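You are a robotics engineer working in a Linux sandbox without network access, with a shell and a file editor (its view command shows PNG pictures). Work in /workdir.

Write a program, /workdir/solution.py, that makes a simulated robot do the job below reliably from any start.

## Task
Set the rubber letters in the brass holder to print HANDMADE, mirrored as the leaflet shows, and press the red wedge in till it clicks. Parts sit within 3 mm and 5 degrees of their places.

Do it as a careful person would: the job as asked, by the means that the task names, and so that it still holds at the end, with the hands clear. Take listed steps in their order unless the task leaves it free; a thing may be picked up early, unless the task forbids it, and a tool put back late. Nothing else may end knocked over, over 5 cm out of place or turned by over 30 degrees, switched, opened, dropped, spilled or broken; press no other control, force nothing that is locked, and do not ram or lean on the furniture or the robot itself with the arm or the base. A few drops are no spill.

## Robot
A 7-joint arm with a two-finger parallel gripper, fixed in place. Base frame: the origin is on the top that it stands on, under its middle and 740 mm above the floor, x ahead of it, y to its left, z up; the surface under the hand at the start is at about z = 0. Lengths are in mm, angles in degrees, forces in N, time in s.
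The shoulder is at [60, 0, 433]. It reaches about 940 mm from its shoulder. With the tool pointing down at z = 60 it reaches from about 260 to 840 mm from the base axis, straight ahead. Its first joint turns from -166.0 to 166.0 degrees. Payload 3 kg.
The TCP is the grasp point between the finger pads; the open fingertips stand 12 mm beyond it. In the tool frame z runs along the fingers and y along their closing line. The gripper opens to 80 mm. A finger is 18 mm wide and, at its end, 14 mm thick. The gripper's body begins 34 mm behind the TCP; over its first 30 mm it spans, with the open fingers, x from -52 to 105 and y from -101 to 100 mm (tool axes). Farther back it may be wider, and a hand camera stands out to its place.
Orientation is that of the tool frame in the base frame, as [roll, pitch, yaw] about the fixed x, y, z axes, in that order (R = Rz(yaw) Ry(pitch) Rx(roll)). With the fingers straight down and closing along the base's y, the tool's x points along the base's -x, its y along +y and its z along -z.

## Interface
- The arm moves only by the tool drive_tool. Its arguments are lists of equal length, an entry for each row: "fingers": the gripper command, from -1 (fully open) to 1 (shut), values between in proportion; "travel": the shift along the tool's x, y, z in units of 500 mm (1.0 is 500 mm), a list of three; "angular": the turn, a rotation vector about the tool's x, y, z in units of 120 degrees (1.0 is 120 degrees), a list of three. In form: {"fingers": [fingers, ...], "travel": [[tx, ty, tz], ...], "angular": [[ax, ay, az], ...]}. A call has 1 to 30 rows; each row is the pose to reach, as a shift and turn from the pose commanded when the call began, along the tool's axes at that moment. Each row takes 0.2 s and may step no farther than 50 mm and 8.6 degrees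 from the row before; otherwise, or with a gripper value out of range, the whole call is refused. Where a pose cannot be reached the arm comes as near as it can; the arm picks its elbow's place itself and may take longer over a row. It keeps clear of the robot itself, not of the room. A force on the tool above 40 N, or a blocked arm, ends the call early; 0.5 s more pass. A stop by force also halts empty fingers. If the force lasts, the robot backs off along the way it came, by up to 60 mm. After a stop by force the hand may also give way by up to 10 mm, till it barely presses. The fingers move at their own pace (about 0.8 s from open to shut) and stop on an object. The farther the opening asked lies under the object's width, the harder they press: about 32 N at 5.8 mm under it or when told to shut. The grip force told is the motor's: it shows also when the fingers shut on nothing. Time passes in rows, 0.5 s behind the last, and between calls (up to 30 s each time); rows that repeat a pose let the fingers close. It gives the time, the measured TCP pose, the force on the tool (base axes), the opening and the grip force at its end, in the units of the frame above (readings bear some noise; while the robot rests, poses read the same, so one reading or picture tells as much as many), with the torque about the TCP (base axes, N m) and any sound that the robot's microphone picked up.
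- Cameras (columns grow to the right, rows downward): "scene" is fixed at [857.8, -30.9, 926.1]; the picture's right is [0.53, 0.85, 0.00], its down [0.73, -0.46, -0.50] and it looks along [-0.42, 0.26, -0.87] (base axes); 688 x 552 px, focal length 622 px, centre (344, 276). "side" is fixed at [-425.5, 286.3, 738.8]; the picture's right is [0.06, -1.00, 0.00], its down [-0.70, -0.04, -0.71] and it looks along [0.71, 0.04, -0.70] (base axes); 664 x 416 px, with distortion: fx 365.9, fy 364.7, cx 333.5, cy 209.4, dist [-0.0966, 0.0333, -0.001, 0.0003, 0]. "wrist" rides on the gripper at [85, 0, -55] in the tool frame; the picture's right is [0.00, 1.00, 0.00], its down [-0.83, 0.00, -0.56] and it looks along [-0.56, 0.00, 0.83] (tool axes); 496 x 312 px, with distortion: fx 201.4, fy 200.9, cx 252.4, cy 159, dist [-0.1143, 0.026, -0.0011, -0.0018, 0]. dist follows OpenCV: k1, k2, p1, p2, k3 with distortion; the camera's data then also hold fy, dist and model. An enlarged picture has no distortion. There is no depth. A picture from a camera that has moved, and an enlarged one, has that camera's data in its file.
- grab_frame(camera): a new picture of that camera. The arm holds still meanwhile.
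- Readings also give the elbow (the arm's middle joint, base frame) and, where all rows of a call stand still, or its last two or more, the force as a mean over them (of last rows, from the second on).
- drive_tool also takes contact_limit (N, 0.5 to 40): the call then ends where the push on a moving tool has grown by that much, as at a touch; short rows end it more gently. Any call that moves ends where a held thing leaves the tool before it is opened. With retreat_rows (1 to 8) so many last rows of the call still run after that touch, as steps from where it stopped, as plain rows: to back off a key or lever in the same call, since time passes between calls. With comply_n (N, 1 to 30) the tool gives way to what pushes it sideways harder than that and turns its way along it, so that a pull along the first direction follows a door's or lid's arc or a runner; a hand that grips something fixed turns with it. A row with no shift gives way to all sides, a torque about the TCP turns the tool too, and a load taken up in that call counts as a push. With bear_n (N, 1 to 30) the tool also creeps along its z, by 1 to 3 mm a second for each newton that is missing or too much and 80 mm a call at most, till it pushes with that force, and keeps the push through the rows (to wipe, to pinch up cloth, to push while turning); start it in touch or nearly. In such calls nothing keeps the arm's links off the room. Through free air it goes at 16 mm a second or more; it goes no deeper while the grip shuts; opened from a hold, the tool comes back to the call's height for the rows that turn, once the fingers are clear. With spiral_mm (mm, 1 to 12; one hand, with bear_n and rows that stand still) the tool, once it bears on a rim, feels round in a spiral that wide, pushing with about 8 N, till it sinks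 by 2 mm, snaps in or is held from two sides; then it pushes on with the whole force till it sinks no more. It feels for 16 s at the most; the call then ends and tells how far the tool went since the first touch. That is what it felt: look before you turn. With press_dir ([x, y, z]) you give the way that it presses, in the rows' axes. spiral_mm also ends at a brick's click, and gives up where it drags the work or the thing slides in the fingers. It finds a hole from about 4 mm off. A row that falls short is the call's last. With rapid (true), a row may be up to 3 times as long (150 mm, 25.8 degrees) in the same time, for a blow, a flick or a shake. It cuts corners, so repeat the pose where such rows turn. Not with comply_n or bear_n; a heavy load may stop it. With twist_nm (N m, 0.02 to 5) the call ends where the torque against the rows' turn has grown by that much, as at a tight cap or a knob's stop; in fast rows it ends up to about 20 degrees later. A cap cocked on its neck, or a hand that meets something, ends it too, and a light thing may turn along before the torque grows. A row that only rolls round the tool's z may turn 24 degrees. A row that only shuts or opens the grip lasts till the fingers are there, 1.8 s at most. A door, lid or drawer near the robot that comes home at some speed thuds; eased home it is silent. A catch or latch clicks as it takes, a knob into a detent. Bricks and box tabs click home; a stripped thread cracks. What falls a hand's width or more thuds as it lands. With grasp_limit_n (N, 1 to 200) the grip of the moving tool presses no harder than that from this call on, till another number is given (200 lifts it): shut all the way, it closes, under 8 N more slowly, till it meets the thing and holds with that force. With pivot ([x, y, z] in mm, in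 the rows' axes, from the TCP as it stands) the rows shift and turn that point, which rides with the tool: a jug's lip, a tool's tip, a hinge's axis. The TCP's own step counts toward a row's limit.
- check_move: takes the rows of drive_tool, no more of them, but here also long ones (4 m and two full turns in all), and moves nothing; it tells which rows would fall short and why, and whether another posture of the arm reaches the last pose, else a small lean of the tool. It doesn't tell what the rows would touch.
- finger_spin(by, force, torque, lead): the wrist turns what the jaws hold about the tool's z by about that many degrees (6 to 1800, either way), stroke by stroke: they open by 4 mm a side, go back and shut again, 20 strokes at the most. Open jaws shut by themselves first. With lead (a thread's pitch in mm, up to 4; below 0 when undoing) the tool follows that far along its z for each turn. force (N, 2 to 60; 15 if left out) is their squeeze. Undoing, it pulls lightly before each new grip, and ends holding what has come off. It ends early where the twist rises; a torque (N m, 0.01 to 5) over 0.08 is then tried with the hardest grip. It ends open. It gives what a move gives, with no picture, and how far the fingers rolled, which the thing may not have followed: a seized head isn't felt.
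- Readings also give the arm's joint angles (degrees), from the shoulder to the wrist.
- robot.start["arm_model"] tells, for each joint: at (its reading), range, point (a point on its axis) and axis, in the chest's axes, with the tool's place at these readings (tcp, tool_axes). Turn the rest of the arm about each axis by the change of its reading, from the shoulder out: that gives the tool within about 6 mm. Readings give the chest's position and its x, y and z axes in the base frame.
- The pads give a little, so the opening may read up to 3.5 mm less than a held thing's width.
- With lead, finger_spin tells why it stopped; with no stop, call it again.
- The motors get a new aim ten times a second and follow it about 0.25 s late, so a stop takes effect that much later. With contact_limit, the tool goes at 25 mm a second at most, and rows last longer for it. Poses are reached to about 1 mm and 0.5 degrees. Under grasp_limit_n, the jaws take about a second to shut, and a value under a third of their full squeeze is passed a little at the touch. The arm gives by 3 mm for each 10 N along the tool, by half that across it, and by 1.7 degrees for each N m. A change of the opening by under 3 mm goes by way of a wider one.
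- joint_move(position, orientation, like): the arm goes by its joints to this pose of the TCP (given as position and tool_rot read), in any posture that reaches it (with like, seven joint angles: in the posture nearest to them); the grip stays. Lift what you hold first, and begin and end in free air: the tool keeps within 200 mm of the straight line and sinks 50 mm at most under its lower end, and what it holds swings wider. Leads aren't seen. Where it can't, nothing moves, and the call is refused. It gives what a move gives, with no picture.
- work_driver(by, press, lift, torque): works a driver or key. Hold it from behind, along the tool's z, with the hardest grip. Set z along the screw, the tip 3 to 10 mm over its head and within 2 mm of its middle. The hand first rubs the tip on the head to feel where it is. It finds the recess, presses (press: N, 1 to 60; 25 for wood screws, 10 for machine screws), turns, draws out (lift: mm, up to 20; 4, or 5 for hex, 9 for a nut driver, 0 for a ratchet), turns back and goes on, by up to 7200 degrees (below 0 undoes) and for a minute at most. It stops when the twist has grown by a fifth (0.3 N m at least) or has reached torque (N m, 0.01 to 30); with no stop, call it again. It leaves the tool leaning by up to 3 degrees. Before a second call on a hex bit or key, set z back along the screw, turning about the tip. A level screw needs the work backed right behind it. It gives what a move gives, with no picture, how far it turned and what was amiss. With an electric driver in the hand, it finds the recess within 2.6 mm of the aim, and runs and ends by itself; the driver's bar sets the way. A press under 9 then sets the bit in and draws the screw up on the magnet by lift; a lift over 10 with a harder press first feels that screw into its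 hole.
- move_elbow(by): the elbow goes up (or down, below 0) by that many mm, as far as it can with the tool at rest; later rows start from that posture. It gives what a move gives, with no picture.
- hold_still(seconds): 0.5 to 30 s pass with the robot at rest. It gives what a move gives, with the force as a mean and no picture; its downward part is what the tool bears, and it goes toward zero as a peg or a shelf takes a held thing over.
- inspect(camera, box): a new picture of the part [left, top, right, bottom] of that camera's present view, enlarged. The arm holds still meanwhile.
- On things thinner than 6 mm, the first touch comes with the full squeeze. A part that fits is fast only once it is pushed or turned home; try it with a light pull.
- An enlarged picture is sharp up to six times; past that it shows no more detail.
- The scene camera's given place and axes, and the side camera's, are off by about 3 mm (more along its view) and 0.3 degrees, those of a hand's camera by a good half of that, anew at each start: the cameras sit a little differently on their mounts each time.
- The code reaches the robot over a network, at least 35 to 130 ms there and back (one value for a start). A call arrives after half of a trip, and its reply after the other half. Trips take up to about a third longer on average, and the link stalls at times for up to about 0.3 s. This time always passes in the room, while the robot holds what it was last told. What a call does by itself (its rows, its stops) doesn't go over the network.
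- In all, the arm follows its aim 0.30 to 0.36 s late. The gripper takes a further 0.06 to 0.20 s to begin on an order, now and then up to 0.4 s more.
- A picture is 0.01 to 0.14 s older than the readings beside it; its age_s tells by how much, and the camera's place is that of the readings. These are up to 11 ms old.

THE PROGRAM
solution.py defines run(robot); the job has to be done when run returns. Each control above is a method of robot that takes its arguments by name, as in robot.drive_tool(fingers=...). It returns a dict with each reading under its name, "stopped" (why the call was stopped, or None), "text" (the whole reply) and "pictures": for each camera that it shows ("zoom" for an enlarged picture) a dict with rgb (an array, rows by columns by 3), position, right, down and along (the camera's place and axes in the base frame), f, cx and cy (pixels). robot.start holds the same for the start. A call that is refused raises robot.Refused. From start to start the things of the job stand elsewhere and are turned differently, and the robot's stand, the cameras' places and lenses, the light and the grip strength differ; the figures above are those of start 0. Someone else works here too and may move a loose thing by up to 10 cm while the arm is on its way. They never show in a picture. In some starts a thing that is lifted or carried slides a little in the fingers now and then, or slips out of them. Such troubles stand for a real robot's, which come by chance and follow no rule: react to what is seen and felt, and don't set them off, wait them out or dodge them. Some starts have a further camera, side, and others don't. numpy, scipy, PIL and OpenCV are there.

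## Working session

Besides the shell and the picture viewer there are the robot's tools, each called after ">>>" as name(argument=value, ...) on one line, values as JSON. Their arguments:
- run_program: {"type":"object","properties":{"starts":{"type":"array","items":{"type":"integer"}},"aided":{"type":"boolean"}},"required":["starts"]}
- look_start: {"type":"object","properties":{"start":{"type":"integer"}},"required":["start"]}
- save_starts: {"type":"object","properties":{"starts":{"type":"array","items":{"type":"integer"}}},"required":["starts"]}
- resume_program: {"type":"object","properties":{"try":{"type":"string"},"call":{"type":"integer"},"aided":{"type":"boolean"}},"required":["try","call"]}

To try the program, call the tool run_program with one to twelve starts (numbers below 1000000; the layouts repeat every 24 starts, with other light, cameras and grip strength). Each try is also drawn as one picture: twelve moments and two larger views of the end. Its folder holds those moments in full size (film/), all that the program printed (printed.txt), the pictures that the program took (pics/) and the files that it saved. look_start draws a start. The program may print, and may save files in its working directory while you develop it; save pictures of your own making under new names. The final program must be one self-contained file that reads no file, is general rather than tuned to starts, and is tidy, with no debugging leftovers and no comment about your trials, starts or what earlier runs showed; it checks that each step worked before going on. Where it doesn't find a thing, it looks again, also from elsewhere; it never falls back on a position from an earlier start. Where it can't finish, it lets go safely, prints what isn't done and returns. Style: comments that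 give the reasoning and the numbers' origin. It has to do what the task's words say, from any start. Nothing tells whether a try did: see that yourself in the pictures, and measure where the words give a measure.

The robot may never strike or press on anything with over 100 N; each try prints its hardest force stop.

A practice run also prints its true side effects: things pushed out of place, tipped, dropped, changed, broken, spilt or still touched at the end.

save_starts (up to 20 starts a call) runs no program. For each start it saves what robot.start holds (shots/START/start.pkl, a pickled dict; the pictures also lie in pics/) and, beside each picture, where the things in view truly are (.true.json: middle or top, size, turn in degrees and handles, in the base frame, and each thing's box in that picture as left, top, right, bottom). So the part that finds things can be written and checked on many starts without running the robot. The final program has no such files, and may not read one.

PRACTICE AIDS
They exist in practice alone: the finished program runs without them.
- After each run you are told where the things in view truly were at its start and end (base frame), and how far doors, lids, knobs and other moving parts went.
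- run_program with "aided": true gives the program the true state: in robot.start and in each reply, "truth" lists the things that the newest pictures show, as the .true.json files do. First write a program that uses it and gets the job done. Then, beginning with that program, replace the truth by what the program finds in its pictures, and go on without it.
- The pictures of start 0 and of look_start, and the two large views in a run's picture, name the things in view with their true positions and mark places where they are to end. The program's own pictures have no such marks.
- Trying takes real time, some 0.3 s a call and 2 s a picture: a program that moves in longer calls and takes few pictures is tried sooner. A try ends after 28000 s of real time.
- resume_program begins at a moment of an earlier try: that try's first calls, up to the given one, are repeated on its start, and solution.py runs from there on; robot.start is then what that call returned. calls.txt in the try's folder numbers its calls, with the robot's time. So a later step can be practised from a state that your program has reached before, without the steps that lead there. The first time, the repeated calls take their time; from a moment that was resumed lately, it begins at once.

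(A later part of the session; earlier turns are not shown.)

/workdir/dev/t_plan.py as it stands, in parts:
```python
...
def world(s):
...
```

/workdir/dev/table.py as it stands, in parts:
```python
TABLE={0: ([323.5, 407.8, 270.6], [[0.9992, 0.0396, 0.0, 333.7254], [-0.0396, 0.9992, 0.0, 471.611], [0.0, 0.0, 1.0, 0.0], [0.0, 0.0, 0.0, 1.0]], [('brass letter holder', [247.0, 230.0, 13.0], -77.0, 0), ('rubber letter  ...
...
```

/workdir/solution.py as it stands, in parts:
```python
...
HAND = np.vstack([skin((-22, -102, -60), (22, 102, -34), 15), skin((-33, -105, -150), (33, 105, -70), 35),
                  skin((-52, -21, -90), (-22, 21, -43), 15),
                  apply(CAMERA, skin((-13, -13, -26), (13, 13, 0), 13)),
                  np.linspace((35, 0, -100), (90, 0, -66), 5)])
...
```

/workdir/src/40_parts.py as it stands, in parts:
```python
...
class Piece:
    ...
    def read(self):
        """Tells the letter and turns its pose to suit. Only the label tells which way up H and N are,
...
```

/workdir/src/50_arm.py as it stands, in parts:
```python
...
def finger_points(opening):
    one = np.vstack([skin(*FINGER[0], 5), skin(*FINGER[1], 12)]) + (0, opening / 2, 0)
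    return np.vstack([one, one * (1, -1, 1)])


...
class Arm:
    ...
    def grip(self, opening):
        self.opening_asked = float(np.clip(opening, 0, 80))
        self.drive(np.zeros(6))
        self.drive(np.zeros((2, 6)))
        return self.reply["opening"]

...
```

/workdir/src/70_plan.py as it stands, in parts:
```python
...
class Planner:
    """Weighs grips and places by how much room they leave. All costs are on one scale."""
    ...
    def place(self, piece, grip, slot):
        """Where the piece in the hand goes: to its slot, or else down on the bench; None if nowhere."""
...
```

```bash
cd /workdir; cat src/60_bench.py src/70_plan.py
```

```text
# ---------------------------------------------------------------------------------------------
# What is where on the bench
# ---------------------------------------------------------------------------------------------

class Bench:
    """All that the hand camera and the fingers have told of the bench, and the looks that tell it."""

    CELL = 4.0

    def __init__(self, arm):
        self.arm, self.room = arm, arm.room
        self.holder, self.placed, self.loose = None, [], []
        self.doubts = []  # points where something warm was seen but not made out
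        self.bumps = []  # boxes where a finger met something unseen, such as a board's edge
        self.chart = self.room.leaflet @ shift(-700, -560)
        self.bare = np.zeros((180, 350), bool)
        self.cells = apply(self.chart, np.mgrid[0:1, 0:180, 0:350][::-1, 0].transpose(1, 2, 0) * self.CELL)

    def boxes(self, but=None):
        things = [piece.box for piece in self.placed + self.loose if piece is not but]
        return things + ([] if self.holder is None else moved(self.holder, HOLDER_BOXES))

    def obstacles(self, but=None):
        doubts = [box(pose(at * (1, 1, 0)), (-14, -14, 0), (14, 14, 45)) for at in self.doubts]
        return self.boxes(but) + self.bumps + doubts

    def is_bare(self, points):
        column, row, _ = np.moveaxis((apply(inverse(self.chart), points) / self.CELL).round().astype(int), -1, 0)
        return self.bare[row.clip(0, self.bare.shape[0] - 1), column.clip(0, self.bare.shape[1] - 1)]

    def chart_bare(self, view):
        """Adds the bare bench in a view: smooth ground with a patch 90 mm wide, which no board has."""
        flat = view.flatten(blur(np.log(view.rgb.mean(-1) + 12), 0.8), self.chart, self.CELL, self.bare.shape[::-1])
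        # A board's edge changes the brightness by 45 per cent within two cells; soft shadows by far less.
        smooth = np.hypot(*np.gradient(flat)) < 0.06
        smooth &= view.shows(self.cells, 3) & (length(self.cells - view.eye) < 600)
        smooth[smooth] = ~hidden(view.screens, view.eye, self.cells[smooth], 2)
        room = cv2.distanceTransform(np.pad(smooth, 1).astype(np.uint8), cv2.DIST_L2, 5)[1:-1, 1:-1] * self.CELL
        patches = cv2.connectedComponents((room > 9).astype(np.uint8))[1]
        self.bare |= np.isin(patches, patches[room > 45])

    def blobs(self, view, warm):
        """The middles and areas of warm things on the bench that nothing known accounts for."""
        rows, columns = np.nonzero(warm)
        ground = view.on_plane(np.c_[columns, rows], np.zeros(3))
        new = self.room.on_bench(ground) & (length(ground - view.eye) < 620)
        new[new] = ~hidden(view.screens + self.boxes(), view.eye, ground[new], 4)
        left = np.zeros(warm.shape, np.uint8)
        left[rows[new], columns[new]] = 1
        _, _, sizes, middles = cv2.connectedComponentsWithStats(cv2.morphologyEx(left, cv2.MORPH_OPEN, np.ones((3, 3))))
        spots = view.on_plane(middles[1:], 15 * UP)
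        areas = [size / view.scale(spot) ** 2 for size, spot in zip(sizes[1:, cv2.CC_STAT_AREA], spots)]
        # The smallest face that a piece can show, the wedge's head, has 300 mm2.
        return sorted([entry for entry in zip(areas, spots) if entry[0] > 170], key=lambda entry: -entry[0])

    def look(self, pieces=True):
        """Takes a picture from where the hand is and brings the list of things up to date."""
        view = self.arm.frame()
        self.chart_bare(view)
        warm = warmth(view) > 0.2

        def cold(spots, but=None):
            """The share of these points that is in plain view and isn't warm."""
            plain = view.shows(spots, 3) & (length(spots - view.eye) < 560)
            plain &= ~hidden(view.screens + [p.box for p in self.placed + self.loose if p is not but],
                             view.eye, spots, 2)
            return (plain & (sample(warm.astype(np.float32), view.project(spots)[None])[0] < 0.5)).mean()

        self.loose = [p for p in self.loose if cold(apply(p.pose, p.shape.vertices * 0.5), p) < 0.6]
        self.doubts = [at for at in self.doubts if cold(at + corners((-5, -5, -5), (5, 5, 5))) < 0.6]
        if self.holder is not None and cold(apply(self.holder, skin((-90, -13, 20), (90, 13, 20), 13))) > 0.1:
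            self.track_holder(view)
        examined = []
        while True:
            fresh = [(area, at) for area, at in self.blobs(view, warm)
                     if all(length(at - other) > 15 for other in examined)]
            if not fresh:
                return view
            area, at = fresh[0]
            examined.append(at)
            # A piece shows 1300 mm2 at the most, the holder 8800.
            if not (area > 2000 and self.spot_holder(view, at)) and pieces:
                self.examine(at, 8 + 0.35 * np.sqrt(area))

    def close_up(self, points, border, but=None):
        view = self.arm.zoom(points, border)
        if view is not None:
            view.screens += self.boxes(but)
        return view

    def examine(self, at, radius, levels=(3,)):
        """Makes out the thing at a point in an enlarged picture."""
        view = self.close_up(at, radius + 22)
        found = [] if view is None else candidates(view, at, radius, levels)
        self.doubts = [other for other in self.doubts if length(other - at) > 25]
        if not found or found[0][0] < GOOD_FIT:
            self.doubts.append(at)
            return
        _, shape, T = found[0]
        if all(length(T[:3, 3] - piece.centre) > 12 for piece in self.placed):
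            self.loose = [piece for piece in self.loose if length(T[:3, 3] - piece.centre) > 15]
            self.loose.append(Piece(shape, T, view))

    def see(self, piece):
        """Refits a piece from where the hand is; it is struck off if it doesn't show there."""
        view = self.close_up(piece.centre, 32, piece)
        if view is None or in_view(view, piece.shape, piece.pose) < 0.4:
            return False
        if not piece.add(view):
            self.loose.remove(piece)
            self.doubts.append(piece.centre)
        return piece in self.loose

    def study(self, piece):
        """Looks at a piece from the sides that tell what it is and how it is turned."""
        piece.studied = True
        lying = piece.shape is LETTER and abs(piece.pose[2, 2]) < 0.7
        facing = heading(piece.pose[:3, 2] if lying else -piece.pose[:3, 1])
        for sides in ((0, 180) if piece.name else (0,), (180,), (90, 270)):
            azimuths = [facing + side + off for side in sides for off in (-30, 0, 30)]
            if piece.oriented or piece not in self.loose:
                return
            if self.arm.look_from(piece.centre, 190, (45, 58), azimuths):
                self.see(piece)

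    def set_holder(self, T):
        for piece in self.placed:
            piece.pose = T @ inverse(self.holder) @ piece.pose
        self.holder = T

    def holder_view(self, T, points=HOLDER.vertices):
        view = self.arm.zoom(apply(T, points), 10)
        if view is not None:
            view.screens += [piece.box for piece in self.loose]
            view.screens += [(T @ inverse(self.holder) @ piece.pose, piece.shape.half) for piece in self.placed]
        return view

    def spot_holder(self, view, near):
        """Takes the large warm thing near a point for the holder, if it fits and shows its mark."""
        T, score = match_holder(view, near, 90, range(0, 180, 4))
        for end in (T, T @ turn("z", 180)) if score > 0.35 else ():
            zoom = self.holder_view(end)
            if zoom is not None and in_view(zoom, HOLDER, end) > 0.7:
                end, share = fit_holder([zoom], end)
                if share > 0.45 and mark_seen(zoom, end):
                    self.set_holder(end)
                    return True
        return False

    def track_holder(self, view):
        """Refits the holder, which is loose, about its last pose; false if it doesn't show there."""
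        yaws = heading(self.holder[:3, 0]) + np.arange(-40, 41, 4)
        rough, _ = match_holder(view, self.holder[:3, 3], 120, yaws)
        T = self.holder if apart(self.holder, rough)[0] < 6 and apart(self.holder, rough)[1] < 4 else rough
        spots = skin((-100, -22, 0), (100, 22, 25), 22)
        spots = spots[view.shows(apply(T, spots))]
        zoom = self.holder_view(T, spots) if len(spots) else None
        T, share = fit_holder([zoom], T) if zoom else (T, 0)
        if share > 0.5:
            self.set_holder(T)
        return share > 0.5

    def calibrate(self):
        """Solves for the hand camera's place and the holder's, from far and near looks round it."""
        views, ends = [], [rectangle(20, 22, 15) + (x, 0, 0) for x in (-80, 80)]
        facing = heading(self.holder[:3, 0])
        for azimuth, distance, aim in ((0, 150, 70), (90, 260, 0), (180, 150, -70), (270, 260, 0)):
            if self.arm.look_from(apply(self.holder, (aim, 0, 15)), distance, (55, 70),
                                  [facing + azimuth + off for off in (-25, 0, 25)]):
                parts = [ends[aim > 0] * (1, 1.6, 1)] if aim else [HOLDER.vertices] + ends
                views += [self.holder_view(self.holder, part) for part in parts]
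        views = [view for view in views if view is not None]
        T, share, mount = fit_holder(views, self.holder, self.arm.mount)
        T, share, mount = fit_holder(views, T, mount)
        if share > 0.55:
            self.holder, self.arm.mount = T, mount
        return share > 0.55

    def search(self, near, done, pieces=True):
        """Looks over the bench within reach, from a point outwards, till done() holds.

        The second round looks from lower down, to see under the plate's edge and behind things.
        """
        spots = self.cells[4::8, 4::8].reshape(-1, 3) + 15 * UP
        spots = spots[(length((spots - self.arm.kinematics.points[0])[:, :2]) < 900)
                      & (gap_to(PLATE, spots + 75 * UP) > -10) & (gap_to(self.room.sheet, spots) > 8)]
        for elevations in ((75, 60, 45), (42, 55)):
            unseen = spots
            while len(unseen) and not done():
                crowd = (length(unseen[:, None] - unseen) < 150).sum(1)
                aim = unseen[np.argmax(crowd - length(unseen - near) / 9)]
                seen = length(unseen - aim) < 60
                if self.arm.look_from(aim, 330, elevations):
                    view = self.look(pieces)
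                    seen |= (view.shows(unseen, 15) & (length(unseen - view.eye) < 520)
                             & ~hidden(view.screens, view.eye, unseen, 8))
                unseen = unseen[~seen]
        return done()

    def clear_doubts(self, done):
        """Looks closely at what wasn't made out, from up to three sides."""
        for at in list(self.doubts):
            for azimuth in (0, 120, 240):
                if done() or all(length(at - other) > 25 for other in self.doubts):
                    break
                if self.arm.look_from(at, 200, (65, 50), range(azimuth - 40, azimuth + 41, 20)):
                    self.look()

    def search_holder(self):
        """Looks for a piece that fell into or onto the holder, where its tint doesn't give it away."""
        facing = heading(self.holder[:3, 0])
        if not self.arm.look_from(self.holder[:3, 3] + 20 * UP, 220, (60, 45),
                                  [facing + side + off for side in (90, 270) for off in (-25, 0, 25)]):
            return
        self.track_holder(self.look())
        doubts = list(self.doubts)
        for x in range(-80, 100, 27):
            filled = any(length(apply(self.holder, (x, 0, 27)) - piece.centre) < 11 for piece in self.placed)
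            self.examine(apply(self.holder, (x, 0, 55 if filled else 28)), 20, (45,) if filled else (9, 25))
        self.doubts = doubts

# ---------------------------------------------------------------------------------------------
# Choosing grips and places
# ---------------------------------------------------------------------------------------------

PAD = np.mgrid[-8:9:2.0, 0:1, -7:12:2.0].reshape(3, -1).T  # the pad's face, in cells of 4 mm2
PLAY = 12  # the fingers open by this much more than a piece is wide
LOW, HIGH = 28, 72  # the fingers are clear of a piece 28 mm back; at 72 mm all is clear of the parts

# A way leads from a pose into free air: shifts from that pose, and the posture at the last of them.
Way = collections.namedtuple("Way", "shifts joints")
Grip = collections.namedtuple("Grip", "held width way askew")
Place = collections.namedtuple("Place", "pose way in_slot")


def grips(piece, skews):
    """Ways to hold a piece, for each closing line: its width, and tool poses with tilts and costs.

    The fingers close across two faces, or askew to them, and the hand tilts about the closing line.
    """
    shape, up = piece.shape, piece.pose[2, :3]
    faces, axes = ConvexHull(shape.vertices).equations, np.vstack([np.eye(3), -np.eye(3)])
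    for across in axes[np.abs(axes @ up) < 0.6]:
        down = min(axes[axes @ across == 0], key=lambda axis: axis @ up)
        square = pose(rot=np.c_[np.cross(across, down), across, down])
        half = np.abs(square[:3, :3].T @ shape.half)
        offsets = [(u, 0, w - half[2]) for u in (0, 2, -2, 4, -4, 6, -6, 9, -9, 12, -12, 15, -15)
                   for w in range(-7, 8, 2) if abs(u) < half[0]]
        tilts = np.repeat([-40, -30, -20, -10, 0, 10, 20, 30, 40, 45, 50], len(offsets))
        tools = np.tile(np.eye(4), (len(tilts), 1, 1))
        tools[:, :3, :3] = Rotation.from_rotvec(np.outer(tilts, (0, 1, 0)), degrees=True).as_matrix()
        tools[:, :3, 3] = np.resize(offsets, (len(tilts), 3))
        sides = shape.vertices @ across
        pads = [riding(square @ tools, PAD + (0, y, 0)) for y in (sides.min() + 0.5, sides.max() - 0.5)]
        area = 4.0 * np.all([(pad @ faces[:, :3].T + faces[:, 3] < 0).all(-1) for pad in pads], 0).sum(1)
        # The hand's body and its camera must not touch the piece either.
        good = (area > 60) & (least_gap(riding(square @ tools, HAND[HAND[:, 2] > -61]),
                                        [(np.eye(4), shape.half)]) > 6)
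        costs = 4000 / area[good] + 0.2 * np.abs(tilts[good]) + 0.2 * np.abs(tools[good, 0, 3])
        for skew in skews:
            frame = square @ turn("z", skew)
            width = 2 * np.abs(frame[:3, 1]) @ shape.half
            yield width, piece.pose @ frame @ tools[good], tilts[good], costs + 0.3 * abs(skew)


def resting(shape, rest, at=np.zeros(3), yaw=0.0):
    """The pose of a shape that rests on the bench."""
    return pose(at * (1, 1, 0) - UP * apply(rest, shape.vertices)[:, 2].min()) @ turn("z", yaw) @ rest


def rests_for(piece):
    """The rests to set a piece down in: upright if the grip allows; else lying, for another go.

    The wedge stands on a narrow tip and falls over at 4 degrees to its slope, but only at 15 to
    its flat side, so it is set down leaning that way.
    """
    if piece.shape is WEDGE:
        return [turn("y", -4)], [rest for rest, _ in RESTS[WEDGE][1:]]
    return [np.eye(4)], [turn("y", 90) @ turn("z", roll) for roll in range(0, 360, 90)] + [turn("y", 180)]


def present_rest(piece):
    """The turn that a piece has now, as a rest."""
    return pose(rot=piece.pose[:3, :3])


class Planner:
    """Weighs grips and places by how much room they leave. All costs are on one scale."""

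    def __init__(self, bench):
        self.bench, self.arm, self.room = bench, bench.arm, bench.room
        self.kinematics = self.arm.kinematics

    def crowding(self, tools, openings, obstacles, level=0.0, least=1.5, anywhere=False):
        """A cost for each tool pose for being near things; infinite under the least gap.

        Where the bench isn't known to be bare there may be a board, with rims up to 18 mm.
        """
        tools = np.reshape(tools, (-1, 4, 4))
        fingers = riding(tools, np.vstack([finger_points(opening) for opening in openings]))
        hand = riding(tools, HAND)
        heights = hand[..., 2].copy()
        if not anywhere:
            low = heights < 40
            heights[low] -= 18 * ~self.bench.is_bare(hand[low])
            obstacles = obstacles + STAND + self.room.walls
        finger_gap = np.minimum(least_gap(fingers, obstacles), fingers[..., 2].min(1) - level)
        # The hand's points are far enough apart for a corner to reach 3 mm between them.
        hand_gap = np.minimum(least_gap(hand, obstacles) - 3, heights.min(1))
        free = (finger_gap > least) & (hand_gap > least)
        return np.where(free, 20 / np.maximum(finger_gap, 0.1) + 60 / np.maximum(hand_gap, 0.1), np.inf)

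    def way_out(self, tool, joints, width, obstacles, piece_box, held):
        """A way from a tool pose into free air, both with open fingers and with the piece; or None.

        It is straight up if it can be; next to the plate it first leads back and away from that.
        """
        load = apply(held, skin(-piece_box[1], piece_box[1], 7))
        lowest = apply(tool, np.vstack([HAND, finger_points(width), load]))[:, 2].min()
        across, back, at = tool[:3, 1], -tool[:3, 2], tool[:3, 3] * (1, 1, 0) + 90 * UP
        away = np.array([gap_to(PLATE, at + step) - gap_to(PLATE, at - step) for step in np.eye(3)]) * (1, 1, 0)
        for first, aside in itertools.product((UP, back, back * (1, 1, 0) + 0.2 * UP), (0, 50, 100)):
            first = first - across * (first @ across)
            shifts = [LOW * first / length(first)]
            shifts += [shifts[0] + aside * away / (length(away) + 1e-9)] * (aside > 0)
            shifts += [shifts[-1] + UP * max(HIGH - lowest - shifts[-1][2], 15)]
            line = np.vstack([np.linspace(a, b, 6) for a, b in zip([np.zeros(3)] + shifts, shifts)])
            tools = np.array([pose(step) @ tool for step in line])
            if (np.isinf(self.crowding(tools, [width + PLAY], obstacles + [piece_box], least=0.2)).any()
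                    or least_gap(riding(tools, load), obstacles + STAND + self.room.walls)[1:].min() < -2.5):
                continue
            postures, reached = self.kinematics.follow(tools, joints, 20)
            if (reached.all() and np.abs(np.diff(postures, axis=0)).max() < 20
                    and self.room.arm_gap(postures).min() > 5):
                return Way(shifts, postures[-1])
        return None

    def slot_place(self, piece, held, width, slot, least):
        """The slot as a place for a piece held so, or None. It is entered from straight above."""
        target, obstacles = self.bench.holder @ slot, self.bench.obstacles(piece)
        tool = target @ inverse(held)
        if abs(held[1, 1]) < 0.98 or np.isinf(self.crowding(tool, [width, width + PLAY], obstacles, least=least)[0]):
            return None
        joints, reached = self.kinematics.solve(tool)
        way = reached[0] and self.way_out(tool, joints[0], width, obstacles, (target, piece.shape.half), held)
        return Place(target, way, True) if way and length(way.shifts[-1][:2]) < 1 else None

    def spots(self, piece):
        """Bare spots where the hand can work from all sides, those on the piece's way first."""
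        room = cv2.distanceTransform(self.bench.bare.astype(np.uint8), cv2.DIST_L2, 5) * self.bench.CELL
        spots = self.bench.cells[::7, ::7][room[::7, ::7] > 20]
        reach = length((spots - self.kinematics.points[0])[:, :2])
        good = (reach > 360) & (reach < 740) & self.room.on_bench(spots, 60)
        good &= least_gap(spots[:, None] + 10 * UP, self.bench.obstacles(piece), 100.0) > 55
        good &= least_gap(spots[:, None] + 90 * UP, STAND + self.room.walls, 200.0) > 135
        spots = spots[good]
        return spots[np.argsort(length(spots - piece.centre) + length(spots - self.bench.holder[:3, 3]))][:60]

    def bench_place(self, piece, held, width, rest, joints, least):
        """A bare spot to set a piece down in a rest, or None."""
        if np.isinf(self.crowding(resting(piece.shape, rest) @ inverse(held), [width], [], 0, least, True)[0]):
            return None
        spots, obstacles = self.spots(piece), self.bench.obstacles(piece)
        for group in np.array_split(spots, 3) if len(spots) > 2 else []:
            targets = np.array([resting(piece.shape, rest, at, yaw) for at in group for yaw in range(0, 360, 24)])
            costs = self.crowding(targets @ inverse(held), [width + PLAY], obstacles, least=least)
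            targets, costs = targets[np.isfinite(costs)], costs[np.isfinite(costs)]
            if not len(targets):
                continue
            tools = targets @ inverse(held)
            postures, reached = self.kinematics.solve(tools)
            costs += self.kinematics.strain(postures) + 0.1 * length(postures - joints)
            for i in [i for i in np.argsort(costs) if reached[i]][:5]:
                way = self.way_out(tools[i], postures[i], width, obstacles, (targets[i], piece.shape.half), held)
                if way:
                    return Place(targets[i], way, False)
        return None

    def place(self, piece, grip, slot):
        """Where the piece in the hand goes: to its slot, or else down on the bench; None if nowhere."""
        upright, lying = rests_for(piece)
        place = slot is not None and not grip.askew and self.slot_place(piece, grip.held, grip.width, slot, 0.2)
        lying.sort(key=lambda rest: abs(rest[2, :3] @ piece.pose[2, :3]) if piece.pose[2, 2] < -0.7
                   else -rest[2, :3] @ piece.pose[2, :3])
        for rest in [present_rest(piece)] if grip.askew else upright + lying:
            place = place or self.bench_place(piece, grip.held, grip.width, rest, self.arm.joints, 0.5)
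        return place or None

    def grip(self, piece, slot):
        """The best grip for the farthest aim that a piece can be taken to in one go, or None."""
        obstacles = self.bench.obstacles(piece)
        upright, lying = rests_for(piece)
        aims = [[None]] * (slot is not None) + [upright, lying[:-1] if piece.shape is LETTER else lying]
        for skews, aims in (((0,), aims + [[present_rest(piece)]]),
                            ((15, -15, 30, -30, 45), [[present_rest(piece)]])):
            lines = []
            for width, tools, tilts, costs in grips(piece, skews):
                costs = costs + self.crowding(tools, [width, width + PLAY], obstacles, piece.level)
                free = np.isfinite(costs)
                if free.any():
                    lines.append((width, tools[free], tilts[free], costs[free]))
            for rests in aims:
                grip = self.grip_for(piece, lines, rests, slot, skews != (0,))
                if grip:
                    return grip
        return None

    def grip_for(self, piece, lines, rests, slot, askew):
        """The best of these grips that also fits at one of the rests; no rest stands for the slot."""
        obstacles, options = self.bench.obstacles(piece), []
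        for (width, tools, tilts, costs), rest in itertools.product(lines, rests):
            target = self.bench.holder @ slot if rest is None else resting(piece.shape, rest)
            ends = target @ inverse(piece.pose) @ tools
            if abs(ends[0, 2, 1]) > 0.6 or (rest is None and abs(ends[0, :3, 1] @ target[:3, 1]) < 0.98):
                continue
            costs = costs + (self.crowding(ends, [width, width + PLAY], obstacles) if rest is None else
                             self.crowding(ends, [width], [], anywhere=True))
            for tilt in np.unique(tilts[np.isfinite(costs)]):
                i = np.argmin(np.where(tilts == tilt, costs, np.inf))
                options.append((costs[i], width, tools[i], ends[i], rest))
        if not options:
            return None
        costs, _, tools, ends, _ = zip(*options)
        postures, reached = self.kinematics.solve(tools)
        costs = costs + self.kinematics.strain(postures) + 0.02 * length(postures - self.arm.joints)
        if rests[0] is None:
            finals, there = self.kinematics.solve(ends)
            costs, reached = costs + self.kinematics.strain(finals), reached & there
        for i in [i for i in np.argsort(costs) if reached[i]][:12]:
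            _, width, tool, _, rest = options[i]
            held = inverse(tool) @ piece.pose
            way = self.way_out(tool, postures[i], width, obstacles, piece.box, held)
            if way and (self.slot_place(piece, held, width, slot, 1.5) if rest is None else
                        self.bench_place(piece, held, width, rest, way.joints, 1.5)):
                return Grip(held, width, way, askew)
        return None
```

```bash
cd /workdir; cat dev/lib.py dev/t_plan.py dev/x2.py dev/build.sh; cat /tmp/p1.txt; pgrep -af python; ls; head -c 1500 dev/table.py; tail -20 dev/table.py | cut -c1-300; cat tab.py
```

```text
import glob,sys,time
sys.path.insert(0,'/workdir/dev')
from u import *
for _f in sorted(glob.glob('/workdir/src/*.py')): exec(compile(open(_f).read(),_f,'exec'))
np.set_printoptions(precision=2,suppress=True,linewidth=200)
def mkview(x,mount=None):
    v=View.__new__(View); v.told=x['told']; v.pose=x['told'] if mount is None else x['told']@mount
    v.K=x['K']; v.dist=np.zeros(5); v.rgb=x['rgb'].astype(np.float32); v.size=np.array(x['rgb'].shape[1::-1]); v.screens=list(x.get('screens',[])); return v
def data(s): return pickle.load(open(f'/workdir/data/d{s}.pkl','rb'))
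def tpose(th): return pose(th[1])@turn('z',th[2])
def overlay(v,shape,T,k=2,crop=None):
    im=cv2.resize(np.clip(v.rgb*1.2,0,255).astype(np.uint8),None,fx=k,fy=k,interpolation=cv2.INTER_CUBIC)
    p,n=shape.edges(v,T); px=(v.project(apply(T,p))+0.5)*k-0.5
    for q in px: cv2.circle(im,(int(round(q[0])),int(round(q[1]))),1,(0,255,0),-1)
    if crop:
        c=px.mean(0).astype(int) if len(px) else np.array([200,200]); im=np.pad(im,((crop,crop),(crop,crop),(0,0)))[c[1]:c[1]+2*crop,c[0]:c[0]+2*crop]
    return im
from lib import *
from table import TABLE
class R:
    class Refused(Exception): pass
def world(s):
    r=R(); r.start=start(s); a=Arm(r); L=np.array(TABLE[s][1]); a.room=Room(a.kinematics,L); b=Bench(a); th=TABLE[s][2]
    b.holder=pose(np.array(th[0][1])*(1,1,0))@turn('z',th[0][2]); b.bare[:]=True
    for t in truth(s):
        if 'board' in t['name']:
            B=box(pose(t['centre'])@turn('z',t['yaw']),-np.array(t['size'])/2,np.array(t['size'])/2); b.bare&=gap_to(B,b.cells)>9
    for t in th[1:]:
        p=Piece.__new__(Piece); p.shape=WEDGE if 'wedge' in t[0] else LETTER; p.name=t[0][-1].upper() if p.shape is LETTER else 'wedge'
        p.pose=pose(t[1])@turn('z',t[2])@turn('y',{0:0,90:-90,76:75}[t[3]]); p.t=t; b.loose.append(p)
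    for B in b.boxes(): b.bare&=gap_to(B,b.cells)>15
    return a,b
if __name__=='__main__':
  for s in eval(sys.argv[1]):
    a,b=world(s); P=Planner(b); out=[]; t0=time.time()
    for (name,slot),p in zip(STEPS,list(b.loose)):
        txt=name[0]+('~' if p.t[3] else '')+':'
        for k in range(4):
            g=P.grip(p,slot)
            if not g: txt+='NOGRIP'; break
            tool=p.pose@inverse(g.held); a.reply=dict(a.reply); a.reply['joint angles']=g.way.joints
            pl=P.place(p,g,slot)
            txt+='%s%+.0f%s%s'%('xyz'[np.abs(g.held[1,:3]).argmax()],np.degrees(np.arcsin(tool[2,0])),'K' if g.askew else '','/' if length(g.way.shifts[-1][:2])>1 else '')
            if not pl: txt+='NOPLACE'; break
            if pl.in_slot: break
            txt+='>(%.0f)'%length(pl.pose[:3,3]-p.centre); p.pose=pl.pose
        p.pose=b.holder@slot; b.loose.remove(p); b.placed.append(p); out.append(txt)
    print(s,' '.join(out),'%.0fs'%(time.time()-t0),flush=True)
import pickle,time
def rect(x0,x1,y0,y1,z): return np.array([(x0,y0,z),(x1,y0,z),(x1,y1,z),(x0,y1,z)],float)
HOLDER=Shape([corners((-100.3,-22,1.1),(100.3,22,8)),corners((-97,-18.9,8),(97,18.9,25))],[(rect(87.7,95.7,-6,6,25.1),(0,0,1))],3)
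LETTER=Shape([np.vstack([corners((-9.95,-9.95,-16.4),(9.95,9.95,15)),rect(-8.35,8.35,-8.35,8.35,-18)]),corners((-9.5,-9.5,15),(9.5,9.5,17))])
WEDGE=Shape([np.array([(x,y,z) for x,z in [(-7.5,-22),(.8,-22),(7.5,3),(7.5,22),(-7.5,22)] for y in(-9.9,9.9)])])
def run(robot):
    np.set_printoptions(precision=2,suppress=True,linewidth=200)
    s,L,things=lookup(robot); a=Arm(robot); a.room=Room(a.kinematics,L); S=[]
    def keep(tag,v,name=None,**kw):
        if v is None: print('none',tag); return
        S.append(dict(tag=tag,name=name,rgb=v.rgb.astype(np.uint8),K=v.K,told=v.told,tool=a.tool,opening=a.reply['opening'],**kw)); return v
    def rep(tag): print('   ',tag,a.reply['position'],a.reply['force'],a.reply['opening'],a.reply['stopped'])
    th=things[0]; H=pose(np.array(th[1])*(1,1,0))@turn('z',th[2]); V=[]
    for k in range(3):
        if a.look_from(th[1],260,(75,60),[th[2]+120*k+d for d in (-20,0,20)]):
            V+=[a.zoom(apply(H,HOLDER.vertices),8),a.zoom(apply(H,(80,0,20)),32),a.zoom(apply(H,(-80,0,20)),32)]
    H,q,a.mount=fit([v for v in V if v],HOLDER,H,(3,3,.01,.01,.01,2),reaches=(7,5,3,2,2,1.4,1,.8,.6,.6),mount=np.eye(4))
    print('holder',step_of(H),q,step_of(a.mount))
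    try:
      for k in range(9):
        th=things[k+1]; T=pose(th[1])@turn('z',th[2]); sh=LETTER if k<8 else WEDGE
        slot=shift(-78.3+20*k,0,26) if k<8 else shift(79.2,0,30)
        opts=[]
        for yaw in (0,180):
            g=(shift(z=13) if k<8 else shift(3,0,18))@tool_down(yaw)
            J,ok=a.kinematics.solve([shift(z=70)@T@g,shift(z=60)@H@slot@g])
            if ok.all(): opts.append((abs(J[:,6]+45).max()+abs(J[:,4]).max(),yaw,g,J))
        _,yaw,g,J=min(opts,key=lambda e:e[0]); print(k,th,yaw,J.round(0))
        a.grip(44); print(a.travel(J[0]))
        v=keep('hover',a.zoom(T[:3,3],30),k+1,T=T); 
        T1,q=fit([v],sh,T,(2,2,.01,.01,.01,2)); print('   fit',step_of(inverse(T)@T1),q)
        a.move(shift(z=25)@T1@g); v2=keep('low',a.zoom(T[:3,3],30),k+1,T=T)
        T2,q=fit([v,v2],sh,T1,(2,2,2,.01,.01,2)); print('   fit2',step_of(inverse(T)@T2),q)
        a.move(T1@g,row=4,contact_limit=5); a.settle(T1@g); rep('at'); 
        a.grip(0); rep('shut'); held=inverse(a.tool)@T1
        a.move(shift(z=80)@a.tool); a.load=apply(held,sh.vertices)
        v=keep('held',a.zoom(apply(a.tool@held,sh.vertices),12),k+1,T=a.tool@held)
        T3,q=fit([v],sh,a.tool@held,(2,.3,2,.5,3,.5),axes=a.tool[:3,:3]); print('   held',step_of(inverse(a.tool@held)@T3),q)
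        print(a.travel(J[1])); keep('overframe',a.frame(),k+1,H=H)
        v=keep('over',a.zoom(apply(H,HOLDER.vertices),8),k+1,H=H,T=a.tool@held)
        H2,q=fit([v],HOLDER,H,(3,3,.01,.01,.01,2),screens=[(sh,a.tool@held)]); print('   holder',step_of(inverse(H)@H2),q)
        held[1,3]=0
        gap=2 if k<8 else 0
        goal=H@shift(gap,0,0)@slot@inverse(held)
        a.move(shift(z=22 if k<8 else 40)@goal); a.settle(shift(z=22 if k<8 else 40)@goal); rep('over')
        keep('above',a.zoom(apply(H@slot,(0,0,10)),35),k+1,H=H,T=a.tool@held)
        a.move(shift(z=-3)@goal,row=1.5,contact_limit=5); rep('down'); print('      ',step_of(inverse(H)@a.tool@held),a.reply['text'][-200:] if k in(0,8) else '')
        if k<8:
            a.move(shift(z=1.0)@a.tool); rep('up')
            z=(a.tool@held)[2,3]
            a.move(H@shift(-.5,0,z-26)@slot@inverse(held),row=.7,contact_limit=3); rep('pack'); print('      ',step_of(inverse(H)@a.tool@held))
        a.grip(32); a.load=np.zeros((0,3)); a.move(shift(z=70)@a.tool); rep('clear')
        v=keep('placed',a.zoom(apply(H@slot,(0,0,10)),35),k+1,H=H)
        v1=keep('placedall',a.zoom(apply(H,HOLDER.vertices),8),k+1,H=H)
        H2,q=fit([v,v1],HOLDER,H,(3,3,.01,.01,.01,2),screens=[(LETTER,H@shift(-78.3+20*j,0,26)) for j in range(min(k+1,8))]); print('   holder',step_of(inverse(H)@H2),q)
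        if q>.4: H=H2
        T3,q=fit([v],sh,H@slot,(2,.3,2,.5,.5,1),axes=H[:3,:3],screens=[(HOLDER,H)]); print('   placed',step_of(inverse(H)@T3),q)
      a.grip(0)
      goal=H@shift(79.2,0,0)@tool_down(yaw)
      a.move(shift(z=90)@goal); a.move(shift(z=50)@goal,row=1.5,contact_limit=4); rep('touch')
      for i in range(14):
        a.drive([(0,0,1,0,0,0)]*3); rep('press'); 
        print(a.reply['text'][:300] if i==0 or 'lick' in a.reply['text'] else '', {k:v for k,v in a.reply.items() if 'sound' in k or 'hear' in k})
        if a.reply['stopped'] or abs(a.reply['force'][2])>32: break
      a.move(shift(z=80)@a.tool); a.grip(80)
      for az in (0,90,180,270):
        if a.look_from(H[:3,3]+(0,0,30),260,(55,70),[heading(H[:3,0])+az]):
            keep('final',a.zoom(apply(H,HOLDER.vertices),15),H=H); keep('finalw',a.zoom(apply(H,(75,0,35)),30),H=H)
    finally:
      pickle.dump(dict(s=s,L=L,things=things,shots=S,mount=a.mount),open('data.pkl','wb'))
#!/bin/bash
# usage: build.sh [extra files]; concatenates src and the extras into solution.py
cd /workdir; cat src/*.py "$@" > solution.py; python3 -m py_compile solution.py
0 E:y+0 D:y+0 A:y+0 M:y+30 D~:NOGRIP N:y+0>(264)y+0>(0)y+0>(0)y+0>(0) A:y+20 H:y+10 w:y+10 144s
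1 E:y+10/ D:y+0 A:y+0 M:y+0/ D:y+0 N:y+0 A:y+10 H:y+0 w:y+0 62s
2 E:x+30>(405)y+0 D:y+0 A~:y-30>(177)y+0 M:y+0 D:y+0 N:y+30 A:y+0/ H:y-10 w:y-10 84s
3 E:y+40 D:y+0 A:y-10 M:y+0 D:y+0 N:y-10 A:y+0 H:NOGRIP w~:y+20>(106)y+0>(0)y+0>(0)y+0>(0) 102s
4 E:y+0 D:y+0 A:y+0 M:y+0 D:y+20 N:y+0 A:y+0 H:y+0 w:y+30 71s
5 E:y+0 D:y+0 A:y+0 M:y+0 D:y+0 N:y+0 A:y+0 H~:y-30>(141)y+0 w:x+30>(155)y+4 75s
__pycache__
data
dev
pics
runs
shots
solution.py
src
start0
tab.py
TABLE={0: ([323.5, 407.8, 270.6], [[0.9992, 0.0396, 0.0, 333.7254], [-0.0396, 0.9992, 0.0, 471.611], [0.0, 0.0, 1.0, 0.0], [0.0, 0.0, 0.0, 1.0]], [('brass letter holder', [247.0, 230.0, 13.0], -77.0, 0), ('rubber letter e', [20.0, 511.0, 18.0], 175.0, 0), ('rubber letter d', [359.0, 190.0, 18.0], -39.0, 0), ('rubber letter a', [438.0, 363.0, 18.0], -45.0, 0), ('rubber letter m', [781.0, 311.0, 18.0], 59.0, 0), ('rubber letter d', [-102.0, 318.0, 10.0], 9.0, 90), ('rubber letter n', [668.0, 431.0, 18.0], 127.0, 0), ('rubber letter a', [175.0, 226.0, 18.0], 64.0, 0), ('rubber letter h', [204.0, 402.0, 18.0], 35.0, 0), ('red wedge', [668.0, 219.0, 28.0], -61.0, 0), ('rubber letter t', [20.0, 351.0, 24.0], 11.0, 0), ('rubber letter s', [33.0, 282.0, 24.0], 11.0, 0), ('rubber letter r', [673.0, 329.0, 24.0], 0.0, 0)]), 1: ([440.4, -140.1, 268.3], [[0.0735, 0.9973, 0.0, 485.3168], [-0.9973, 0.0735, 0.0, -360.6234], [0.0, 0.0, 1.0, 0.0], [0.0, 0.0, 0.0, 1.0]], [('brass letter holder', [351.0, -321.0, 13.0], 91.0, 0), ('rubber letter e', [288.0, -139.0, 24.0], -101.0, 0), ('rubber letter d', [272.0, -437.0, 18.0], 3.0, 0), ('rubber letter a', [352.0, -516.0, 24.0], 104.0, 0), ('rubber letter m', [278.0, -201.0, 18.0], 65.0, 0), ('rubber letter d', [284.0, -277.0, 18.0], -15.0, 0), ('rubber letter n', [162.0, -459.0, 18.0], 138.0, 0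), ('rubber letter a', [417.0, -64.0, 18.0], 162.0, 0), ('rubber letter h', [295.0, 35.0, 24.0], 53.0, 0), ('red wedge', [228.0, -381.0, 22.0], -124.0, 0),TABLE={0: ([323.5, 407.8, 270.6], [[0.9992, 0.0396, 0.0, 333.7254], [-0.0396, 0.9992, 0.0, 471.611], [0.0, 0.0, 1.0, 0.0], [0.0, 0.0, 0.0, 1.0]], [('brass letter holder', [247.0, 230.0, 13.0], -77.0, 0), ('rubber letter e', [20.0, 511.0, 18.0], 175.0, 0), ('rubber letter d', [359.0, 190.0, 18.0], -3
def lookup(robot):
    s=min(TABLE,key=lambda s:length(np.array(TABLE[s][0])-robot.start['position']))
    return s,np.array(TABLE[s][1]),TABLE[s][2]
import json,glob,pickle,numpy as np
for s in range(24):
    st=pickle.load(open(f'shots/{s}/start.pkl','rb'))
    th={}
    for f in glob.glob(f'shots/{s}/pics/*.true.json'):
        for t in json.load(open(f))['things']:
            th[(t['name'],tuple(t['centre']))]=t
    print('==',s,st['position'],st['tool_rot'],[ (c,p['rgb'].shape[:2],round(p['f'])) for c,p in st['pictures'].items()])
    out=[]
    for k,t in sorted(th.items()):
        n=t['name'].replace('rubber letter ','').replace('brass letter ','').replace(' letter board','B').replace('word stamp ','').replace('red ','')
        c=t['centre']
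        out.append(f"{n}({c[0]:.0f},{c[1]:.0f},{c[2]:.0f};{t['yaw']:.0f}{'/T%d'%t['tilt'] if t['tilt'] else ''})")
    print(' '.join(out))
```

View /workdir/start0/pics/000_scene.png

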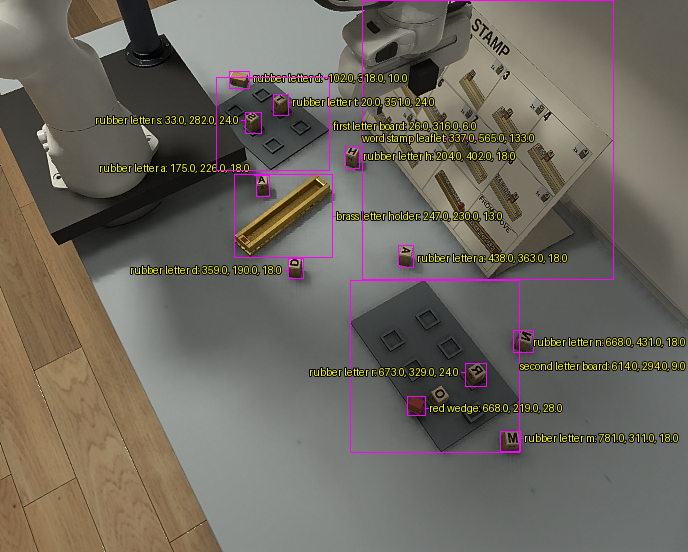

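```bash
cd /workdir/dev; kill 2211; cat > t_prof.py <<'E'
from t_plan import *
import cProfile,pstats
a,b=world(4); P=Planner(b)
pr=cProfile.Profile(); pr.enable()
for (name,slot),p in list(zip(STEPS,list(b.loose)))[:3]:
    g=P.grip(p,slot); pl=P.place(p,g,slot)
pr.disable(); pstats.Stats(pr).sort_stats('cumtime').print_stats(18)
print(len(HAND),len(finger_points(20)))
E
OMP_NUM_THREADS=1 python3 t_prof.py | cut -c1-160; cd ..; python3 - <<'E'
import sys; sys.path.insert(0,'dev')
import numpy as np
exec(open('dev/table.py').read())
for s,(p,L,th) in TABLE.items():
    print(s,' '.join('%s(%d,%d,%d;%d%s)'%(t[0].split()[-1][:1],*t[1],t[2],'~%d'%t[3] if t[3] else '') for t in th[:10]))
E
```

```text
         348108 function calls in 18.243 seconds

   Ordered by: cumulative time
   List reduced from 204 to 18 due to restriction <18>

   ncalls  tottime  percall  cumtime  percall filename:lineno(function)
        3    0.029    0.010   17.780    5.927 /workdir/src/70_plan.py:169(grip)
       87    0.719    0.008   14.819    0.170 /workdir/src/50_arm.py:50(least_gap)
       33    0.053    0.002   14.791    0.448 /workdir/src/70_plan.py:74(crowding)
      811    4.674    0.006   12.388    0.015 /workdir/src/10_base.py:84(gap_to)
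    10652    8.649    0.001    8.649    0.001 {method 'reduce' of 'numpy.ufunc' objects}
        3    0.014    0.005    7.646    2.549 /workdir/src/70_plan.py:188(grip_for)
     1609    0.012    0.000    5.769    0.004 {method 'max' of 'numpy.ndarray' objects}
     2694    0.024    0.000    2.798    0.001 /workdir/src/10_base.py:60(length)
       26    0.403    0.015    1.700    0.065 /workdir/src/50_arm.py:112(follow)
       15    0.680    0.045    1.610    0.107 /workdir/src/70_plan.py:16(grips)
       12    0.002    0.000    1.233    0.103 /workdir/src/50_arm.py:95(solve)
        6    0.001    0.000    0.904    0.151 /workdir/src/70_plan.py:118(slot_place)
      898    0.007    0.000    0.899    0.001 {method 'min' of 'numpy.ndarray' objects}
        9    0.003    0.000    0.683    0.076 /workdir/src/70_plan.py:93(way_out)
      111    0.623    0.006    0.624    0.006 /workdir/src/50_arm.py:45(riding)


405 232
0 h(247,230,13;-77) e(20,511,18;175) d(359,190,18;-39) a(438,363,18;-45) m(781,311,18;59) d(-102,318,10;9~90) n(668,431,18;127) a(175,226,18;64) h(204,402,18;35) w(668,219,28;-61)
1 h(351,-321,13;91) e(288,-139,24;-101) d(272,-437,18;3) a(352,-516,24;104) m(278,-201,18;65) d(284,-277,18;-15) n(162,-459,18;138) a(417,-64,18;162) h(295,35,24;53) w(228,-381,22;-124)
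2 h(305,199,13;-99) e(210,74,18;-65) d(561,40,18;-151) a(549,-243,10;-53~90) m(663,-193,18;99) d(199,416,18;-8) n(234,-116,18;115) a(337,45,18;94) h(34,438,18;119) w(496,27,28;166)
3 h(317,115,13;90) e(16,227,24;92) d(441,114,18;-132) a(706,461,18;-90) m(495,224,18;-26) d(260,346,18;-100) n(257,232,18;36) a(485,329,18;-152) h(108,487,18;-150) w(781,347,7;-168~90)
4 h(472,-109,13;40) e(284,-103,18;93) d(645,-454,18;-47) a(434,-231,18;-148) m(557,-142,18;-98) d(339,245,18;156) n(351,-116,18;-58) a(472,0,18;-156) h(393,84,18;100) w(873,-182,22;-149)
5 h(293,447,13;-2) e(396,691,18;-48) d(387,392,18;89) a(312,335,18;107) m(300,592,18;-16) d(334,541,18;-170) n(369,71,24;65) a(269,381,18;129) h(291,628,10;73~90) w(159,229,22;-44)
6 h(407,225,13;101) e(236,393,18;47) d(576,178,18;-9) a(334,411,18;-141) m(517,179,18;72) d(20,415,10;-4~90) n(669,405,10;96~90) a(402,390,18;77) h(95,384,24;-17) w(516,103,22;55)
7 h(403,516,13;-30) e(297,415,18;-120) d(224,597,18;-83) a(465,643,24;108) m(384,621,10;-16~90) d(336,445,18;34) n(512,545,18;-168) a(339,232,18;-164) h(194,445,18;-99) w(316,694,22;98)
8 h(327,199,13;-92) e(258,351,18;140) d(442,260,18;-169) a(475,428,18;-73) m(613,507,18;-108) d(-76,337,10;-14~90) n(633,133,18;82) a(-134,427,18;-34) h(122,307,24;146) w(426,393,22;-104)
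9 h(460,157,13;118) e(361,127,18;62) d(674,153,18;-120) a(662,369,10;27~90) m(476,297,18;160) d(237,211,24;-111) n(847,167,10;-151~90) a(223,370,18;102) h(355,219,18;-121) w(884,138,22;124)
10 h(272,337,13;-9) e(140,265,18;-171) d(780,270,18;-60) a(301,215,18;95) m(508,224,24;-83) d(244,201,18;126) n(736,176,18;-125) a(188,178,18;153) h(119,328,18;105) w(419,260,28;167)
11 h(292,210,13;114) e(50,418,18;-75) d(667,197,10;99~90) a(535,197,10;55~90) m(407,278,18;-77) d(135,440,18;13) n(821,265,18;76) a(438,318,18;-71) h(6,542,18;53) w(791,236,7;102~90)
12 h(343,347,13;-180) e(-29,442,18;135) d(451,275,18;176) a(582,524,18;153) m(698,507,18;-159) d(147,416,18;-114) n(512,187,18;157) a(247,434,18;-115) h(258,226,18;-171) w(689,406,6;108~76)
13 h(522,342,13;153) e(66,295,18;-46) d(768,428,18;95) a(753,398,10;-125~90) m(585,114,18;173) d(136,477,18;-136) n(550,214,18;154) a(396,193,18;85) h(320,377,18;-92) w(771,139,22;84)
14 h(321,255,13;-75) e(448,304,18;-61) d(445,395,18;77) a(718,536,18;-31) m(558,259,18;94) d(317,397,18;-129) n(457,189,18;103) a(-46,335,18;-140) h(162,485,18;142) w(492,384,22;-89)
15 h(355,162,13;-142) e(98,250,24;-106) d(822,127,18;63) a(500,349,18;54) m(776,379,18;-173) d(216,137,18;145) n(562,368,18;137) a(226,373,18;118) h(162,352,18;107) w(774,185,28;-33)
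16 h(171,-324,13;50) e(317,-238,18;-6) d(205,-684,24;14) a(77,-455,18;-103) m(322,-472,18;-63) d(329,-278,18;47) n(227,-450,18;-168) a(384,48,18;137) h(322,1,24;-139) w(360,-426,22;-74)
17 h(243,313,13;-23) e(271,133,18;176) d(776,262,18;-111) a(618,372,18;106) m(457,338,10;136~90) d(200,179,18;-47) n(553,415,18;22) a(335,225,18;14) h(8,401,18;9) w(407,39,22;-125)
18 h(248,379,13;-15) e(229,572,18;-55) d(414,71,18;-37) a(384,206,10;-71~90) m(439,23,18;77) d(347,458,18;-58) n(306,555,18;-47) a(366,660,24;-115) h(315,658,24;102) w(232,275,28;-180)
19 h(511,301,13;-159) e(404,135,18;-21) d(502,152,18;116) a(671,177,24;-30) m(661,110,18;-171) d(259,391,18;64) n(754,377,18;-84) a(370,359,18;34) h(331,149,18;-139) w(651,385,22;-82)
20 h(154,-311,13;-9) e(370,143,18;45) d(205,-449,18;-96) a(167,-660,18;-32) m(175,-770,18;71) d(331,37,24;-103) n(343,-319,18;-22) a(361,-415,18;45) h(236,96,18;145) w(511,-673,22;67)
21 h(259,302,13;75) e(363,296,18;98) d(525,225,24;75) a(527,279,24;-132) m(846,154,18;-64) d(228,71,18;45) n(423,93,18;143) a(445,339,18;-114) h(136,396,18;55) w(705,85,22;133)
22 h(297,426,13;-62) e(225,372,18;115) d(408,606,24;129) a(544,686,24;-120) m(126,470,18;36) d(92,387,18;120) n(328,710,18;-151) a(317,290,18;6) h(256,314,18;31) w(438,497,22;118)
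23 h(355,52,13;-148) e(-39,248,18;-48) d(511,131,18;-125) a(719,374,18;20) m(595,103,18;-6) d(464,202,18;70) n(278,327,18;70) a(361,281,18;73) h(62,286,24;-119) w(856,61,22;-1)
```

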